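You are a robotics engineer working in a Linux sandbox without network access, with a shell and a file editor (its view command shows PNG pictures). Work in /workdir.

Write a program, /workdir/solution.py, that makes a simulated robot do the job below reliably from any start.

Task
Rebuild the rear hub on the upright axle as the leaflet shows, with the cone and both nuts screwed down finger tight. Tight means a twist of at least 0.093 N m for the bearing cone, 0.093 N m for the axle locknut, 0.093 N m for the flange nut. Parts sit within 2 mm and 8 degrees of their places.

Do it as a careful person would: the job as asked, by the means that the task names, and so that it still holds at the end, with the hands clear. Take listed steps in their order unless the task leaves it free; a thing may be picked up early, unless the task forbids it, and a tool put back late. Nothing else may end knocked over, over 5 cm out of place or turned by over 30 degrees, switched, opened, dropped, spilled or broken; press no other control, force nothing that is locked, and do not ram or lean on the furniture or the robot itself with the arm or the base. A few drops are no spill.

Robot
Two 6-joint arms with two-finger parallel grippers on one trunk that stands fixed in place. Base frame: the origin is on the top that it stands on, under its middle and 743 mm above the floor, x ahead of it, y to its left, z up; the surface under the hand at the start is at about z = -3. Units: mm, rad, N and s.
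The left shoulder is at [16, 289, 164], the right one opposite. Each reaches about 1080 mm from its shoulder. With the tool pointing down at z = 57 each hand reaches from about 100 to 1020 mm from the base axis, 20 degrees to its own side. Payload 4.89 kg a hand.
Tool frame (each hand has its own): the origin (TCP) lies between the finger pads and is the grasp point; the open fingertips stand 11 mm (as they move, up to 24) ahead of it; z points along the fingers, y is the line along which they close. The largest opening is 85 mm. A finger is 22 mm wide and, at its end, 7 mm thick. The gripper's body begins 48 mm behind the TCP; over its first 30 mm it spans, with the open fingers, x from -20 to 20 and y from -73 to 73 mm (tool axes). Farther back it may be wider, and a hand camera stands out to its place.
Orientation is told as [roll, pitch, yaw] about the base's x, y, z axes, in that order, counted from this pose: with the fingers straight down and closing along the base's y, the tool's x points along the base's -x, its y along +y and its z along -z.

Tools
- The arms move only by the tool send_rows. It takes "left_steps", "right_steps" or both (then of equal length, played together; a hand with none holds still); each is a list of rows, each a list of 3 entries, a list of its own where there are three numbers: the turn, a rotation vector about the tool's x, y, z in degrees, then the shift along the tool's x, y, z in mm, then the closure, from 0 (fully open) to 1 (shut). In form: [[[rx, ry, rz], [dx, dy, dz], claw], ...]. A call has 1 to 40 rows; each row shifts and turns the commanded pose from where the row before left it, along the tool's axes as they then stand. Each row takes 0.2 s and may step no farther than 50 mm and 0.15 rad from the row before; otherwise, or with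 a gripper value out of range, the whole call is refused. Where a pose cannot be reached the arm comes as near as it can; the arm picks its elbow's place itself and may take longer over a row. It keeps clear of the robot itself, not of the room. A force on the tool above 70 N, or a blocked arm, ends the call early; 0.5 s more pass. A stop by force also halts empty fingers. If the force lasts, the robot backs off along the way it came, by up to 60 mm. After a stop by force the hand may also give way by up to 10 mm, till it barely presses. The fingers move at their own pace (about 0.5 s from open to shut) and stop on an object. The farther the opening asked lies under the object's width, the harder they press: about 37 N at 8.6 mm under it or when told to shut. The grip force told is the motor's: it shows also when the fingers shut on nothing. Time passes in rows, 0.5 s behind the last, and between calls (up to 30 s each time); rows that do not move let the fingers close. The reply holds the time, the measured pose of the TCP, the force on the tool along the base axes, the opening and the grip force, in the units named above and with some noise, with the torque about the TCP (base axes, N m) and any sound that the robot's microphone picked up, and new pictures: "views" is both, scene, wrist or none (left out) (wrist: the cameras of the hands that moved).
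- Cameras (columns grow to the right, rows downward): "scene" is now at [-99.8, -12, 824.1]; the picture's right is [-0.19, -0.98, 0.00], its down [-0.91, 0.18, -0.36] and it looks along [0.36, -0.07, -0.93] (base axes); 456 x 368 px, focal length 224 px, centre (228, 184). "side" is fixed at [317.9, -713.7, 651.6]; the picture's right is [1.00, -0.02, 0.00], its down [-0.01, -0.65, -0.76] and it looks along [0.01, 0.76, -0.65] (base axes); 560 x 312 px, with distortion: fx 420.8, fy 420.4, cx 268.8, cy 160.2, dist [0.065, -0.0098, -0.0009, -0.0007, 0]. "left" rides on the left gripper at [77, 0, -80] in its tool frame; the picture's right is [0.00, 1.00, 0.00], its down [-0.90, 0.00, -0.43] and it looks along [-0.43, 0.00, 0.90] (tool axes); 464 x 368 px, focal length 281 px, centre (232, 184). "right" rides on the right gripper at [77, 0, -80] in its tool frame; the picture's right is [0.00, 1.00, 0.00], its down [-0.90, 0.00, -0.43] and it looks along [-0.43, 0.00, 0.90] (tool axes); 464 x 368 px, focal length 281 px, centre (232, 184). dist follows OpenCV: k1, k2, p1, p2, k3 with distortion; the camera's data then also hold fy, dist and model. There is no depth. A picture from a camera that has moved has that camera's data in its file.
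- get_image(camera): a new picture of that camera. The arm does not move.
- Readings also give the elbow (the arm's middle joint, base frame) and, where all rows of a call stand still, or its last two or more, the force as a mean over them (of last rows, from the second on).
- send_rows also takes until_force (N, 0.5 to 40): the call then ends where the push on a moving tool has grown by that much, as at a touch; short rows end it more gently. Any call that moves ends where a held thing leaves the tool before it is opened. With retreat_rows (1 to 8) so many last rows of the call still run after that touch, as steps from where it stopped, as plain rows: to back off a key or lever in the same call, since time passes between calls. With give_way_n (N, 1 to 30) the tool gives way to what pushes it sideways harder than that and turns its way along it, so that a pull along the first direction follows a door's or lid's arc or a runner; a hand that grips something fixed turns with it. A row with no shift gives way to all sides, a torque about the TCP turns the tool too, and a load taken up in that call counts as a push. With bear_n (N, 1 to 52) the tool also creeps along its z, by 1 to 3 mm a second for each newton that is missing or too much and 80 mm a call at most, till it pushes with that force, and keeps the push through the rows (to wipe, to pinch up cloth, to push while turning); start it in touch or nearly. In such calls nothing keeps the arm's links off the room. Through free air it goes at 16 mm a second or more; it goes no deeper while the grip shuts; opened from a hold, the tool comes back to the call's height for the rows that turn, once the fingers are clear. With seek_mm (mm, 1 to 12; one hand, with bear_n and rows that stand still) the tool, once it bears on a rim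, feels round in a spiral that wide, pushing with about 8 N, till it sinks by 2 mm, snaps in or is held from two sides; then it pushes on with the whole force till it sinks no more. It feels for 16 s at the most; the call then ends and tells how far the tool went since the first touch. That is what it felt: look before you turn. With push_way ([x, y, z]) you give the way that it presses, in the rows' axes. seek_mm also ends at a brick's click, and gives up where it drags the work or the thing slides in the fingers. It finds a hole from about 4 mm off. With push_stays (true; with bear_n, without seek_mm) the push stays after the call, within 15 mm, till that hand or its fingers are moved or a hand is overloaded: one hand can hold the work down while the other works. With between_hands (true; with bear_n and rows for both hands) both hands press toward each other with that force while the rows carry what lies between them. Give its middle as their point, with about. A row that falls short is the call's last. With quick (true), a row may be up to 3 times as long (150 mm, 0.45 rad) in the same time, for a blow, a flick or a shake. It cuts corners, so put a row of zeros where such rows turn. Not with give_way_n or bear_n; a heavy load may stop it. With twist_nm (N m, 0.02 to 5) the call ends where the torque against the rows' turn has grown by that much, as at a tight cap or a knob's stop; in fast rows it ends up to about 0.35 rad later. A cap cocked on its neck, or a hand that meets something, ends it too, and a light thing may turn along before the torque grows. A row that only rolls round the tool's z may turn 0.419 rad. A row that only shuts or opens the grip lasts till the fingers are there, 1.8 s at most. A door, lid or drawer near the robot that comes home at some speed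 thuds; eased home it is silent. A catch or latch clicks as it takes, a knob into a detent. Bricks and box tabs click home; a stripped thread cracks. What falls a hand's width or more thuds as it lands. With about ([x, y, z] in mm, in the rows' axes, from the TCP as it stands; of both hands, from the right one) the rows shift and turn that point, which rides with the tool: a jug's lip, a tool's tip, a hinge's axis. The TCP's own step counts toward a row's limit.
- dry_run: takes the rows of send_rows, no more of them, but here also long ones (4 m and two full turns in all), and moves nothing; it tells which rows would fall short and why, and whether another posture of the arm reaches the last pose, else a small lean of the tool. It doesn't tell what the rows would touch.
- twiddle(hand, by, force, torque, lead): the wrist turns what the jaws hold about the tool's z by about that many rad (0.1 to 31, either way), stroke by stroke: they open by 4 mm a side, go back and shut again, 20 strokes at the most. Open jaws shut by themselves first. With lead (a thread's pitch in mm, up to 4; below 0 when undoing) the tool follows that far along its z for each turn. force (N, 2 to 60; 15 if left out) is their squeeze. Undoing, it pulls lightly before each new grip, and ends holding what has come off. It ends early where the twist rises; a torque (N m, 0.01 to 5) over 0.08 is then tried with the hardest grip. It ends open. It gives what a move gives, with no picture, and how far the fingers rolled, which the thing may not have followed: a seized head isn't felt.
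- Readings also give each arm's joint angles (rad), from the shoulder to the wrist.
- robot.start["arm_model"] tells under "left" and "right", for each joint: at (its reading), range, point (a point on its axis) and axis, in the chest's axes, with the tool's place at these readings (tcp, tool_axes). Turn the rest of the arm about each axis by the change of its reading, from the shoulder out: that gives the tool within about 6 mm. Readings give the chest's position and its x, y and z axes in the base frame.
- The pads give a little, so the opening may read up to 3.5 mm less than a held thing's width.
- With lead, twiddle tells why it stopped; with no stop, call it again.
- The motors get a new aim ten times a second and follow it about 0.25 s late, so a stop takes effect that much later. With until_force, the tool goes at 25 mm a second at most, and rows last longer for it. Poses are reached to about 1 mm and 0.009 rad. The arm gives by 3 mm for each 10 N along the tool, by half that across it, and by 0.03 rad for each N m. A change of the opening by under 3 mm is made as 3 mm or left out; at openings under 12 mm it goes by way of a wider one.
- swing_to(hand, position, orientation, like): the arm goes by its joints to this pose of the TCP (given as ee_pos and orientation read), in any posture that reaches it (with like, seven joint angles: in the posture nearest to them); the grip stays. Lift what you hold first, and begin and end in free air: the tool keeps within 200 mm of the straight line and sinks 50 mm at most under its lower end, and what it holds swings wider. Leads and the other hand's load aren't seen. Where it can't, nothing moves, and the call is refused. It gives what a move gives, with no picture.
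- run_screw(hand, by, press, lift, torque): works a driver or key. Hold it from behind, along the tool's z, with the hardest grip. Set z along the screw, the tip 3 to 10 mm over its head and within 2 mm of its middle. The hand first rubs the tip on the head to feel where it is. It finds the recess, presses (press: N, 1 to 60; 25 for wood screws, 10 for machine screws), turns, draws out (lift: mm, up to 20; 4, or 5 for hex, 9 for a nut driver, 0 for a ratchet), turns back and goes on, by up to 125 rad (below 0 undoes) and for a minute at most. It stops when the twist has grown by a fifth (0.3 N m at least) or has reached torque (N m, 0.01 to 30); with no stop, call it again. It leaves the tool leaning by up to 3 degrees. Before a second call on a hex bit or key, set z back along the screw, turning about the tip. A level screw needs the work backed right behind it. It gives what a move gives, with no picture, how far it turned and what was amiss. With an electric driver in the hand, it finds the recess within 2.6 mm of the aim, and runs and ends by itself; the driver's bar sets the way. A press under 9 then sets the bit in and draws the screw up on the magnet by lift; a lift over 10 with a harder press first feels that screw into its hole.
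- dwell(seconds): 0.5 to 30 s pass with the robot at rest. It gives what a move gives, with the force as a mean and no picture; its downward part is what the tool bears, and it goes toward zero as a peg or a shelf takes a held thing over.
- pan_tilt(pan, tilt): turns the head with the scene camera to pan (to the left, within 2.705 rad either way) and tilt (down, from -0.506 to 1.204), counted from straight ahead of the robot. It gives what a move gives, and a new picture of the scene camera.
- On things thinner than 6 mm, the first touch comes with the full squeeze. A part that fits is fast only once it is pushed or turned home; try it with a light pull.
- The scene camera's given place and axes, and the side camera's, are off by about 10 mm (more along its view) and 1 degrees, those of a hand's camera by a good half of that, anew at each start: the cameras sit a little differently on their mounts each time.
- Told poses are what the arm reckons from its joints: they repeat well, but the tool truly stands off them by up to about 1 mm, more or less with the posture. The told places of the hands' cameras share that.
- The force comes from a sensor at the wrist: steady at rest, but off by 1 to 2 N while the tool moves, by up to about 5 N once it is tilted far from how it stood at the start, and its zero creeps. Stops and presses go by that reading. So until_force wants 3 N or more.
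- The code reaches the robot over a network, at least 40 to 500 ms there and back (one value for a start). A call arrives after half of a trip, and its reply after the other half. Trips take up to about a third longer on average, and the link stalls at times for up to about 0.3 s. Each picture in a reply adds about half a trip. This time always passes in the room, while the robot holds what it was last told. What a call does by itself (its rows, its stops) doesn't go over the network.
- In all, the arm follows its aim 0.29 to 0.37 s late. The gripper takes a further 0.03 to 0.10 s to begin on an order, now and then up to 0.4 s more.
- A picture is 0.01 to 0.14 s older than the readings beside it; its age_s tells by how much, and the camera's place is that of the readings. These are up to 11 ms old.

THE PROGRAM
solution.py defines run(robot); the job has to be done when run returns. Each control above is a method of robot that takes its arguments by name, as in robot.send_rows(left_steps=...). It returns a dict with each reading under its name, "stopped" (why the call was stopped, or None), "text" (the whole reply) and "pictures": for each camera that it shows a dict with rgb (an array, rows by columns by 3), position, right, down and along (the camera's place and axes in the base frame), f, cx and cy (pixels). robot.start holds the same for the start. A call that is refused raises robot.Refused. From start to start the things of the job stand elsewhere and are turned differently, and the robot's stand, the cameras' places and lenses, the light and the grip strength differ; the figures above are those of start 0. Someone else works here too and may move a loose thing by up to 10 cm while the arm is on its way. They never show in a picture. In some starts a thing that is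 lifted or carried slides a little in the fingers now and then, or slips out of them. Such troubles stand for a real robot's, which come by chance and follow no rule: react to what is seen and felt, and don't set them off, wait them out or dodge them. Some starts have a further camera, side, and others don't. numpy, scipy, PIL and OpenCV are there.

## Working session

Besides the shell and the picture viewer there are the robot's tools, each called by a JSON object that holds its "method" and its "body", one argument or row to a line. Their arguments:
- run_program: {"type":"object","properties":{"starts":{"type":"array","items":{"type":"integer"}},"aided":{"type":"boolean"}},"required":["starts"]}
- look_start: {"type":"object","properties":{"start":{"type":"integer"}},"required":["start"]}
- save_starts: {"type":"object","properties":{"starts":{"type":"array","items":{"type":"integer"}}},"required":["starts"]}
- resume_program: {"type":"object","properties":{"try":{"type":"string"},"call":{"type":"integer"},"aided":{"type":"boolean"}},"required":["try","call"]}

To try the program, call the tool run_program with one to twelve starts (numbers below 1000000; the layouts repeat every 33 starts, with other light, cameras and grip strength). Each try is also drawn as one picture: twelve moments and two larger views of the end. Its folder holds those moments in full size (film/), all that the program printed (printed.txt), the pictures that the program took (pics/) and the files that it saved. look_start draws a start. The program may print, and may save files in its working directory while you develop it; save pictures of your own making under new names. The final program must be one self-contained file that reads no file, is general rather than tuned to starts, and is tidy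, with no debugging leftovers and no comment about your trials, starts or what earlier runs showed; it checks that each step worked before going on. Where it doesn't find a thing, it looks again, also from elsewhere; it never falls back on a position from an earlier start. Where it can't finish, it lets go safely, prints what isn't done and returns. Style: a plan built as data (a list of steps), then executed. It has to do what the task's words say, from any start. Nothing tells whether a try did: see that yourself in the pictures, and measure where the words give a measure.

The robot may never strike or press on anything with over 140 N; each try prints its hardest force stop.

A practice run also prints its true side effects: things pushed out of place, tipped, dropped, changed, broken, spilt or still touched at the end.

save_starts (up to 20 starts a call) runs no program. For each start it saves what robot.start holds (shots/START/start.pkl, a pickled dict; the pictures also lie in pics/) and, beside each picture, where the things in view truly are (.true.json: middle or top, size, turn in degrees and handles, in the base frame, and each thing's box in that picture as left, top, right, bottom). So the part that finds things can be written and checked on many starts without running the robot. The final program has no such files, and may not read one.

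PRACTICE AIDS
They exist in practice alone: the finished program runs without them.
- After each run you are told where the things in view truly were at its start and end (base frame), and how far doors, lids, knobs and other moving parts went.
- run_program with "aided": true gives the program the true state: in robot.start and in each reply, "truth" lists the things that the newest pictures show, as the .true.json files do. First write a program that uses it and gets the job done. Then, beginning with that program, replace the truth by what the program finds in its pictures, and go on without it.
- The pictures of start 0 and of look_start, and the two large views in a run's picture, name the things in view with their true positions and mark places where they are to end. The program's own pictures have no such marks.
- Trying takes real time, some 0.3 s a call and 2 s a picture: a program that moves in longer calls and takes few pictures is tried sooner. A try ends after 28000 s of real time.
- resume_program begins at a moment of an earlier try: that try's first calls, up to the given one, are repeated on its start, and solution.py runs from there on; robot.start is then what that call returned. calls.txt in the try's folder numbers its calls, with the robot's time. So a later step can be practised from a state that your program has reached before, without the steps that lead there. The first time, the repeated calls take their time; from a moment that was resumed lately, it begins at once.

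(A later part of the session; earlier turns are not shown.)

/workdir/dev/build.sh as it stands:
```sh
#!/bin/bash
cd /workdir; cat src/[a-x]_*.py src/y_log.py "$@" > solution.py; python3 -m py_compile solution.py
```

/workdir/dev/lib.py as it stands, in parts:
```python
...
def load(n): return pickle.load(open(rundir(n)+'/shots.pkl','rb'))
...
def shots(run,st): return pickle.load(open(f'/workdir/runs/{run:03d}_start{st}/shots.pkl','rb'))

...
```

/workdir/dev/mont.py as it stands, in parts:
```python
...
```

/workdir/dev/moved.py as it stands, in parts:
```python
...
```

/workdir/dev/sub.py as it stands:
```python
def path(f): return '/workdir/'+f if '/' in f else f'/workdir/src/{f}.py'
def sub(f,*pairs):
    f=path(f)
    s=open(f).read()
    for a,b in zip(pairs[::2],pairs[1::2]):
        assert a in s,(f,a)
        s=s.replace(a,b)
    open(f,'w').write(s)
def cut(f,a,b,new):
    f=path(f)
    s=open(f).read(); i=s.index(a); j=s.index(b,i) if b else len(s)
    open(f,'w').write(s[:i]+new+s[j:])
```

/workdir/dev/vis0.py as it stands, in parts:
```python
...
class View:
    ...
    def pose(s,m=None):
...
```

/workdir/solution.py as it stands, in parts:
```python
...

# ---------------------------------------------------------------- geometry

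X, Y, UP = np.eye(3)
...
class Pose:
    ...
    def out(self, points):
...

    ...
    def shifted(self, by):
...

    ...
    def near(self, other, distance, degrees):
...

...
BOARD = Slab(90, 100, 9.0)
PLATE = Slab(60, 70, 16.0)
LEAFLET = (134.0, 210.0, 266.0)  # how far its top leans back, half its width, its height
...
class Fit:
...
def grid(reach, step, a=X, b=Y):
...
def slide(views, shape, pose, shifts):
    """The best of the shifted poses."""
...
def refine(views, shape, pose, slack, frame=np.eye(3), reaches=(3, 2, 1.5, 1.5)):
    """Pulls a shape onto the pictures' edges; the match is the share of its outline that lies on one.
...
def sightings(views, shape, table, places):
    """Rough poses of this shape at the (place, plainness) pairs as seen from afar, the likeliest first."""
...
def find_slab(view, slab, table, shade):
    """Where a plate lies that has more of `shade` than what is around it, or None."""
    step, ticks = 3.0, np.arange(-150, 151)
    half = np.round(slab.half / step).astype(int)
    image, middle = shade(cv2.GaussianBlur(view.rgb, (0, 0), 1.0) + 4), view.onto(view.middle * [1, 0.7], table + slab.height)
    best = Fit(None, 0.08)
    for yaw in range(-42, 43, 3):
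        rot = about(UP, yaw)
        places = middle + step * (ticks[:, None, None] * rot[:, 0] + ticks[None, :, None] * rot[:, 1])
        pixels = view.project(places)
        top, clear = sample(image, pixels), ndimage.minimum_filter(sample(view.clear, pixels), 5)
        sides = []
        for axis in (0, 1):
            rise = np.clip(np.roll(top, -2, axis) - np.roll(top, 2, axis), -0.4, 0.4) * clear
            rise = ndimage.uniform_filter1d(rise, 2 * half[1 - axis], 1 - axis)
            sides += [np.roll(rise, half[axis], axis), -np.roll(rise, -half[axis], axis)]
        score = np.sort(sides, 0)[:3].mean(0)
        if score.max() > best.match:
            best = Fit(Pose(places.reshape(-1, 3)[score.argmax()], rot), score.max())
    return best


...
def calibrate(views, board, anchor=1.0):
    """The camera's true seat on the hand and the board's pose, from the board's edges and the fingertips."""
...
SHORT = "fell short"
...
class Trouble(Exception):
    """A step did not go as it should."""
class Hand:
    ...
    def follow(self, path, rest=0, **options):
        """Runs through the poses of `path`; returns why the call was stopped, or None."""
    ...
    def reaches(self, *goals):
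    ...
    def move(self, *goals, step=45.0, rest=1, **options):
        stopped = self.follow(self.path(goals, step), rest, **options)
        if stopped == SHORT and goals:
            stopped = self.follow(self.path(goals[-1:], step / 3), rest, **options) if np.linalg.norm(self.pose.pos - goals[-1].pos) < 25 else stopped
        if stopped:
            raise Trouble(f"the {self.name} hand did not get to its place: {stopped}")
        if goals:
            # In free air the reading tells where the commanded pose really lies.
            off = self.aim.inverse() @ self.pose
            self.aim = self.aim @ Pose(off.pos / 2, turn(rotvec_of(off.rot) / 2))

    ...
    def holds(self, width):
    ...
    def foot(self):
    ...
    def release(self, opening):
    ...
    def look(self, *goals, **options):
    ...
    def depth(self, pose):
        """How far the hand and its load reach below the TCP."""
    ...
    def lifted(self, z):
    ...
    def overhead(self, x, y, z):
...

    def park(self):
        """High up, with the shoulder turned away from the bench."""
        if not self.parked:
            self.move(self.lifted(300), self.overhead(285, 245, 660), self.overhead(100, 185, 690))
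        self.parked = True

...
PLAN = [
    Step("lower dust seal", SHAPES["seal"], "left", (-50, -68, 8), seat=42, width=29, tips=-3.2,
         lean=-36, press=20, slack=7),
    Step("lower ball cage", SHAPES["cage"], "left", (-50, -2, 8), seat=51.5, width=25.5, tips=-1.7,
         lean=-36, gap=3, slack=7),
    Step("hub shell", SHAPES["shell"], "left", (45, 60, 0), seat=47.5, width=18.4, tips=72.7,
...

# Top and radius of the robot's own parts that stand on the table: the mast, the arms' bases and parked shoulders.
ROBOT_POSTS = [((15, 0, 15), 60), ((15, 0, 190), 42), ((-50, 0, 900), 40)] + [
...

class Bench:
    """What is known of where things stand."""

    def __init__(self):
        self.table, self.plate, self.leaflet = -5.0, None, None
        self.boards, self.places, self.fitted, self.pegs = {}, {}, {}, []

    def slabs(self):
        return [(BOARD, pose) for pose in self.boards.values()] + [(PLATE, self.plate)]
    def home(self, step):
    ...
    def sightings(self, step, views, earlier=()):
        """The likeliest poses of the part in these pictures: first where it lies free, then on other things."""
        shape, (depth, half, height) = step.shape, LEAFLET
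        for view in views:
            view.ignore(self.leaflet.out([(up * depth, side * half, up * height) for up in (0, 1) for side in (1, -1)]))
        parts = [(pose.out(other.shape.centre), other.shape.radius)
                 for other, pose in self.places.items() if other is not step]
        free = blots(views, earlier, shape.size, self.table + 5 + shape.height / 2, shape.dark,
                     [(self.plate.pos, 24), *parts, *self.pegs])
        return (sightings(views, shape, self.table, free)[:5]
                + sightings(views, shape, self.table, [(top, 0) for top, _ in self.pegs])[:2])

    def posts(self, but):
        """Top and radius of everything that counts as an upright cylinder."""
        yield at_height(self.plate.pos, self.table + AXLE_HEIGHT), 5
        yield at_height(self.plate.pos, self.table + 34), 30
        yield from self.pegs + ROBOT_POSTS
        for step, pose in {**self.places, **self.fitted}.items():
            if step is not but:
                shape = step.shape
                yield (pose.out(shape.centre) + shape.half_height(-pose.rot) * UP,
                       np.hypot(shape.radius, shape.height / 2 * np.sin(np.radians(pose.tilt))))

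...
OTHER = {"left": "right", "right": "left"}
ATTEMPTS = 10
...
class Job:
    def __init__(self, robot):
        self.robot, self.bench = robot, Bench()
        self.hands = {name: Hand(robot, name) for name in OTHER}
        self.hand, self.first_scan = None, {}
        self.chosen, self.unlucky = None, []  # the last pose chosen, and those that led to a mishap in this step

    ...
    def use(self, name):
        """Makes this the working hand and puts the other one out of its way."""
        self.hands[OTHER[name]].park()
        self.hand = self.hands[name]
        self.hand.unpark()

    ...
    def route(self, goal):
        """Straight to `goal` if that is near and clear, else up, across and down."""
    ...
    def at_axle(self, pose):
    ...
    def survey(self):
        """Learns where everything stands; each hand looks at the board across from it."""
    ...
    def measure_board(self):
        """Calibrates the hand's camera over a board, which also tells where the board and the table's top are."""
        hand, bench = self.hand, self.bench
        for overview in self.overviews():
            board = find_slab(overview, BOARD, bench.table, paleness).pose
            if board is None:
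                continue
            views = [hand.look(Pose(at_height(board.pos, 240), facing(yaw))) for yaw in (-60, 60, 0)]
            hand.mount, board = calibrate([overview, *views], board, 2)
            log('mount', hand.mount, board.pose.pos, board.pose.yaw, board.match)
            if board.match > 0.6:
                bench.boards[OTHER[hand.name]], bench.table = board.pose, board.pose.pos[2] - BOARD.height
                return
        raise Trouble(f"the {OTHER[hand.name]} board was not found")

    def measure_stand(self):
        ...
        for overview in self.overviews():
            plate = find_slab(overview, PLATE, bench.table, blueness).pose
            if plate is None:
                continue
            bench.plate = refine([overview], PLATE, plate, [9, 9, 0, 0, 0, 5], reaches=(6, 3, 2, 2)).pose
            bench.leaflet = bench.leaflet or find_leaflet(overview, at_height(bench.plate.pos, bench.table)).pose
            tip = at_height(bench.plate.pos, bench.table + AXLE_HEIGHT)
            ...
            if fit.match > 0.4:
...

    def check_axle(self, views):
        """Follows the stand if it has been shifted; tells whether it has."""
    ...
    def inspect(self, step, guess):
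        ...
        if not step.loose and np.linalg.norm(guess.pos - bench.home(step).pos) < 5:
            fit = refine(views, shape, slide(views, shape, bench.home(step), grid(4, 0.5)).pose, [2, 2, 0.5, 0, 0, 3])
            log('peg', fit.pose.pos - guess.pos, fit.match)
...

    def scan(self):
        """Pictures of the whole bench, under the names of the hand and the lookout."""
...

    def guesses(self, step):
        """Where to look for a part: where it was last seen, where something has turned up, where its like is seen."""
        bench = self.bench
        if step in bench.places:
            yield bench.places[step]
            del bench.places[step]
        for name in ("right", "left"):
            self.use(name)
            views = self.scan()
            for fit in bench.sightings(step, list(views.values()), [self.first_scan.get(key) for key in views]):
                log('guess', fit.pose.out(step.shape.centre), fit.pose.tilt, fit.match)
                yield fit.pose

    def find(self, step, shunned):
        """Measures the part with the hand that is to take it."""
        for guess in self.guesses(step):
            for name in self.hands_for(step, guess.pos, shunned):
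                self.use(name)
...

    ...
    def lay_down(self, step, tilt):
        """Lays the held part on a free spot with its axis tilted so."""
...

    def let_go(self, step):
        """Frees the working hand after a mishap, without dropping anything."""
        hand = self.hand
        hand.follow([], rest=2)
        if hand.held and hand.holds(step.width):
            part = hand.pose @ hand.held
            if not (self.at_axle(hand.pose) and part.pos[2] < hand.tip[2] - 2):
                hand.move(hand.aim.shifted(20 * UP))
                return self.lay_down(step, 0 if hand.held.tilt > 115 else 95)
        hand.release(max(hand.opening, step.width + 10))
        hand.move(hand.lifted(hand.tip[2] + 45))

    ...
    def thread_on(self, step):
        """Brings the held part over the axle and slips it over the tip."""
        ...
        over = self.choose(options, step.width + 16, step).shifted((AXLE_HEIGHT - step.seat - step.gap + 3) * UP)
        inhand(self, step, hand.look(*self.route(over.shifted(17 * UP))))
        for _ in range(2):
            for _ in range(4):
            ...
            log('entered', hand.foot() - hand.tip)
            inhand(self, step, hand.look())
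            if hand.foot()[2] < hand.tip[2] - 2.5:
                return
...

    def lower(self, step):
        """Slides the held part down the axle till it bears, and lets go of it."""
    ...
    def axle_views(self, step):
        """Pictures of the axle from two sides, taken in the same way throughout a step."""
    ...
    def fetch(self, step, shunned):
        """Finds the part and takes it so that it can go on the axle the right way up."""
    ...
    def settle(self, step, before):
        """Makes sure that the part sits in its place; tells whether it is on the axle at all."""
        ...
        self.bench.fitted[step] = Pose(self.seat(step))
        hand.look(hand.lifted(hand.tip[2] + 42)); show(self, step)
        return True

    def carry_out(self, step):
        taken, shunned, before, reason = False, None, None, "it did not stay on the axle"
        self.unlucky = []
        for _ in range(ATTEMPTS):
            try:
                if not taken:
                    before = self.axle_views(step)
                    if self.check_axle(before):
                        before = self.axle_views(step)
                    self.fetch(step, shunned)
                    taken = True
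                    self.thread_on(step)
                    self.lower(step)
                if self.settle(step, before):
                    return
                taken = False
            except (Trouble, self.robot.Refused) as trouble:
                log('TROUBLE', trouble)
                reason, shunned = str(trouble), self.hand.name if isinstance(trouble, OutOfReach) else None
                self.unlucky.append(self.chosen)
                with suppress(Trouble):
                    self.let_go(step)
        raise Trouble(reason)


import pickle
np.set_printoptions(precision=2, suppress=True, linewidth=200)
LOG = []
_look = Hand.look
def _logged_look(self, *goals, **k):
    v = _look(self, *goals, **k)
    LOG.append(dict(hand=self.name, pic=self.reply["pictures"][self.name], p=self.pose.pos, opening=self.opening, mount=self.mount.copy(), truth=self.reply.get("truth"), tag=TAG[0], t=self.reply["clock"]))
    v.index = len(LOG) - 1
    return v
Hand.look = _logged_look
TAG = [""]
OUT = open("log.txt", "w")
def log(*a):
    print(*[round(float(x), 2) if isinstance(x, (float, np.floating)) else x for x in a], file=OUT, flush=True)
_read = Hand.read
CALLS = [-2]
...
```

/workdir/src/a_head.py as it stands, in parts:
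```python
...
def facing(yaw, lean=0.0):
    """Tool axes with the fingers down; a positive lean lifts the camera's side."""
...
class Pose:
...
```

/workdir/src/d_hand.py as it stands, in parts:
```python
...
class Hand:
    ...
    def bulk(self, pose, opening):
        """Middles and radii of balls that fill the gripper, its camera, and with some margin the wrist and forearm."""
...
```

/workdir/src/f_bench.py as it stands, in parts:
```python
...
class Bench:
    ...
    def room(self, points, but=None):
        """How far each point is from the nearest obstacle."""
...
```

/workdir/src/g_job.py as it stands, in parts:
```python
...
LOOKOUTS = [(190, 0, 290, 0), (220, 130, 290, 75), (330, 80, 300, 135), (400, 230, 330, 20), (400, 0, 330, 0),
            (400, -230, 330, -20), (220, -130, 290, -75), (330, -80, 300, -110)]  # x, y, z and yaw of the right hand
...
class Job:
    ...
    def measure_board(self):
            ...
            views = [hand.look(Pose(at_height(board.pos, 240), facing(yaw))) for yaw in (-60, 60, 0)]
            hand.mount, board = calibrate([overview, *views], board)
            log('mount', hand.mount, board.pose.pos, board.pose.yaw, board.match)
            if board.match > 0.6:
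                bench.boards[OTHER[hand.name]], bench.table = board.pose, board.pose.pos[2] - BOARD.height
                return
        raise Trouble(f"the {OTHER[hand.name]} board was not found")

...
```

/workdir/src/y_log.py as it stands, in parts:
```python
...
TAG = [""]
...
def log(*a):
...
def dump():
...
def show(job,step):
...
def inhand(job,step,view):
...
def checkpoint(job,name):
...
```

View /tmp/a.png

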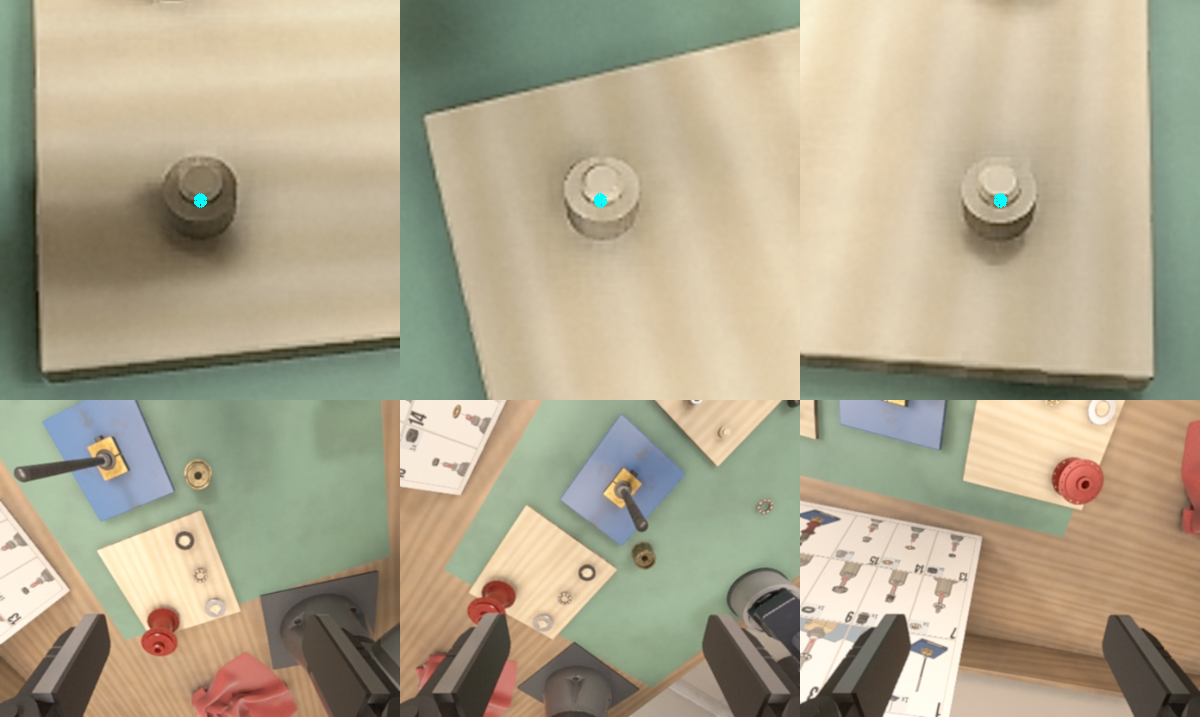

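```bash
cd /workdir/dev; cat > t1.py <<'E'
from lib import *
S=shots(28,12)
print({tuple(t['centre']) for s in S for t in s['truth'] if 'lock' in t['name']})
class R: start=pickle.load(open('/workdir/shots/18/start.pkl','rb'))
job=Job(R); b=job.bench
d=pickle.load(open('/workdir/runs/028_start18/cp_s.pkl','rb'))
P={k:Pose(*v) for k,v in d['poses'].items()}
b.plate,b.leaflet=P.pop('plate'),P.pop('leaflet'); b.boards=P; b.table=d['table']
h=job.hand=job.hands['right']
for x,y,z,yaw in LOOKOUTS:
    m,r=h.bulk(Pose(np.array([x,y,z]),facing(yaw)),85); g=b.room(m)-r
    print(x,y,z,yaw,g.argmin(),m[g.argmin()],g.min())
E
python3 t1.py; python3 moved.py 28 | cut -c1-200 | grep -i -E "lock|start|shell" | head -20
```

```text
{(140.0, -150.0, -2.0), (222.0, -227.0, -2.0), (277.0, -97.0, 15.0), (276.0, -98.0, 15.0), (139.0, -149.0, -2.0)}
190 0 290 0 25 [  70.44 -394.    570.46] -1.7760021957383287
220 130 290 75 27 [ 105.43 -329.96  579.24] 13.518794620518207
330 80 300 135 27 [ 119.72 -345.91  580.9 ] 29.08373852332926
400 230 330 20 27 [ 220.38 -208.86  524.05] 153.1025775678733
400 0 330 0 27 [ 108.61 -377.32  586.55] 25.55509877334859
400 -230 330 -20 27 [ -33.38 -428.65  570.05] -28.137605881284856
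220 -130 290 -75 23 [  35.34 -429.9   539.45] -2.8495699249620827
330 -80 300 -110 27 [  19.57 -439.46  578.7 ] -2.96589816678096
start18 nut board [298. -97.   5.] -> [301. -97.   5.] t 541.2 548.0 second thin washer yaw -91.0 -91.0
start23 freehub body [145. 127.  14.] -> [171. -30.  14.] t 275.4 440.4 hub shell yaw 108.0 -85.0
start23 hub shell [391. 215.  45.] -> [170. 120.  36.] t 423.6 555.8 axle locknut yaw -102.0 -131.0
start6 hub leaflet [575. -25. 125.] -> [594. -24. 132.] t 72.9 126.2 survey yaw -91.0 -92.0
start6 hub leaflet [594. -24. 132.] -> [601. -23. 135.] t 126.2 132.2 survey yaw -92.0 -92.0
start6 hub leaflet [601. -23. 135.] -> [586. -24. 125.] t 132.2 135.9 survey yaw -92.0 -91.0
```

```bash
cd /workdir/dev; cat > e1.py <<'E'
from sub import *
cut('f_bench','# Top and radius of the robot','class Bench','''# Top and radius of the robot's own parts that stand on the table: the mast and the arms' bases.
ROBOT_POSTS = [((15, 0, 15), 60), ((15, 0, 190), 42), ((-50, 0, 900), 40), ((60, 420, 235), 70), ((60, -420, 235), 70)]
PARKED_SHOULDER = {"left": ((-40, 325, 600), 70), "right": ((-40, -325, 600), 70)}


''')
sub('f_bench','self.table, self.plate, self.leaflet = -5.0, None, None','self.table, self.plate, self.leaflet, self.idle_arm = -5.0, None, None, None',
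 'yield from self.pegs + ROBOT_POSTS','yield from [*self.pegs, *ROBOT_POSTS, PARKED_SHOULDER[self.idle_arm]]',
 '[(self.plate.pos, 24), *parts, *self.pegs])','[(self.plate.pos, 24), *parts, *self.pegs, *ROBOT_POSTS])')
cut('d_hand','    def park(self):',None,'''    def withdraw(self):
        """Up and over the middle of the bench, by a detour if the arm would meet the robot on the direct way."""
        up, middle = self.lifted(LEAFLET[2] + self.depth(self.aim) + 12), self.overhead(330, 150, 400)
        ways = [[up, middle]] + [[up, up.shifted(100 * aside), middle] for aside in (X, X + Y, X - Y)]
        self.move(*next((way for way in ways if self.reaches(*way)), ways[0]))

    def park(self):
        """High up, with the shoulder turned away from the bench."""
        if not self.parked:
            self.withdraw()
            self.move(self.overhead(285, 245, 660), self.overhead(100, 185, 690))
        self.parked = True

    def unpark(self):
        if self.parked:
            self.move(self.overhead(285, 245, 660), self.overhead(330, 150, 400))
        self.parked = False


''')
sub('d_hand','''        if stopped == SHORT and goals:
            stopped = self.follow(self.path(goals[-1:], step / 3), rest, **options) if np.linalg.norm(self.pose.pos - goals[-1].pos) < 25 else stopped
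''','''        if stopped == SHORT and goals and self.pose.near(goals[-1], 25, 180):
            stopped = self.follow(self.path(goals[-1:], step / 3), rest, **options)
''')
sub('g_job','''        self.hand = self.hands[name]
''','''        self.hand, self.bench.idle_arm = self.hands[name], OTHER[name]
''',
'''            board = find_slab(overview, BOARD, bench.table, paleness).pose
''','''            board = find_slab(overview, BOARD, bench.table, paleness)
''',
'''            hand.mount, board = calibrate([overview, *views], board)
            log('mount', hand.mount, board.pose.pos, board.pose.yaw, board.match)
            if board.match > 0.6:
                bench.boards[OTHER[hand.name]], bench.table = board.pose, board.pose.pos[2] - BOARD.height
''','''            mount, fit = calibrate([overview, *views], board)
            table = fit.pose.pos[2] - BOARD.height
            log('mount', mount, fit.pose.pos, fit.pose.yaw, fit.match)
            if fit.match > 0.6 and abs(table - bench.table) < 15:
                hand.mount, bench.boards[OTHER[hand.name]], bench.table = mount, fit.pose, table
''',
'''            plate = find_slab(overview, PLATE, bench.table, blueness).pose
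            if plate is None:
                continue
            bench.plate = refine([overview], PLATE, plate, [9, 9, 0, 0, 0, 5], reaches=(6, 3, 2, 2)).pose
''','''            plate = find_slab(overview, PLATE, bench.table, blueness)
            if plate is None:
                continue
            bench.plate = refine([overview], PLATE, plate, [9, 9, 0, 0, 0, 5], reaches=(6, 3, 2, 2)).pose
''',
'slide(views, shape, bench.home(step), grid(4, 0.5)).pose, [2, 2, 0.5','slide(views, shape, bench.home(step), grid(6, 0.5)).pose, [2, 2, 0.5',
'''        inhand(self, step, hand.look(*self.route(over.shifted(17 * UP))))
''','''        hand.move(*self.route(over.shifted(17 * UP)), rest=2)
''',
'''            inhand(self, step, hand.look())
''','',
'''        hand.look(hand.lifted(hand.tip[2] + 42)); show(self, step)
''','''        show(self, step)
''')
sub('y_log','''    h=job.hand
    for t in h.reply''','''    h=job.hand
    if not h.reply.get('truth'): return
    h.look(h.lifted(h.tip[2] + 42))
    for t in h.reply''')
sub('c_vision','''            best = Fit(Pose(places.reshape(-1, 3)[score.argmax()], rot), score.max())
    return best
''','''            best = Fit(Pose(places.reshape(-1, 3)[score.argmax()], rot), score.max())
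    return best.pose if refine([view], slab, best.pose, [9, 9, 9, 0, 0, 5], reaches=(6, 3, 2, 2)).match > 0.6 else None
''','best = Fit(None, 0.08)','best = Fit(None, -np.inf)')
cut('g_job','    def guesses(self','    def find(self','''    def guesses(self, step):
        """Where to look for a part: where it was last seen, where something has turned up, where its like is seen."""
        bench, tried = self.bench, []
        if step in bench.places:
            yield bench.places[step]
            del bench.places[step]
        for name in ("right", "left"):
            self.use(name)
            views = self.scan()
            for earlier in ([self.first_scan.get(key) for key in views], []):
                for fit in bench.sightings(step, list(views.values()), earlier):
                    if not any(fit.pose.near(pose, 8, 181) for pose in tried):
                        log('guess', fit.pose.out(step.shape.centre), fit.pose.tilt, fit.match)
                        tried.append(fit.pose)
                        yield fit.pose

''')
cut('g_job','    def let_go(self','    # ---------------------------------------','''    def let_go(self, step):
        """Frees the working hand after a mishap, without dropping anything."""
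        hand = self.hand
        hand.follow([], rest=2)
        if hand.held and hand.holds(step.width) and not (self.at_axle(hand.pose) and hand.foot()[2] < hand.tip[2] - 2):
            hand.withdraw()
            self.lay_down(step, 0 if hand.held.tilt > 115 else 95)
        hand.release(max(hand.opening, step.width + 10))
        hand.withdraw()

''')
cut('g_job','    def carry_out(self',None,'''    def carry_out(self, step):
        """Fits one part, and tries again after each mishap."""
        taken, shunned, before, mishap = False, None, None, None
        self.unlucky = []
        for _ in range(ATTEMPTS):
            try:
                if mishap:
                    self.let_go(step)
                if not taken:
                    before = self.axle_views(step)
                    if self.check_axle(before):
                        before = self.axle_views(step)
                    self.fetch(step, shunned)
                    taken = True
                    self.thread_on(step)
                    self.lower(step)
                if self.settle(step, before):
                    return
                taken, mishap = False, "it did not stay on the axle"
            except (Trouble, self.robot.Refused) as trouble:
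                log('TROUBLE', trouble)
                mishap, shunned = str(trouble), self.hand.name if isinstance(trouble, OutOfReach) else None
                self.unlucky.append(self.chosen)
        with suppress(Trouble, self.robot.Refused):
            self.let_go(step)
        raise Trouble(f"{step.name}: {mishap}")


def run(robot):
    job = Job(robot)
    try:
        tag(job, 'survey')
        job.survey()
        for step in PLAN:
            tag(job, step.name)
            job.carry_out(step)
        print("The hub is rebuilt; the cone and both nuts are tight.")
    except (Trouble, robot.Refused) as trouble:
        print(f"Stopped ({trouble}). Not done:", ", ".join(step.name for step in PLAN if step not in job.bench.fitted))
    with suppress(Trouble, robot.Refused):
        job.hand.withdraw()
    dump()
''')
sub('g_job','self.hand, self.first_scan = None, {}','self.hand, self.first_scan = self.hands["left"], {}')
open('/workdir/src/y_log.py','a').write('''

def tag(job,name):
    TAG[0]=name; log('=====',name)
    if name!='survey': checkpoint(job,len(job.bench.fitted))
''')
E
python3 e1.py; cd ..; dev/build.sh; grep -n "isn't\|^def run" solution.py
```

```text
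1313:def run(robot):
```

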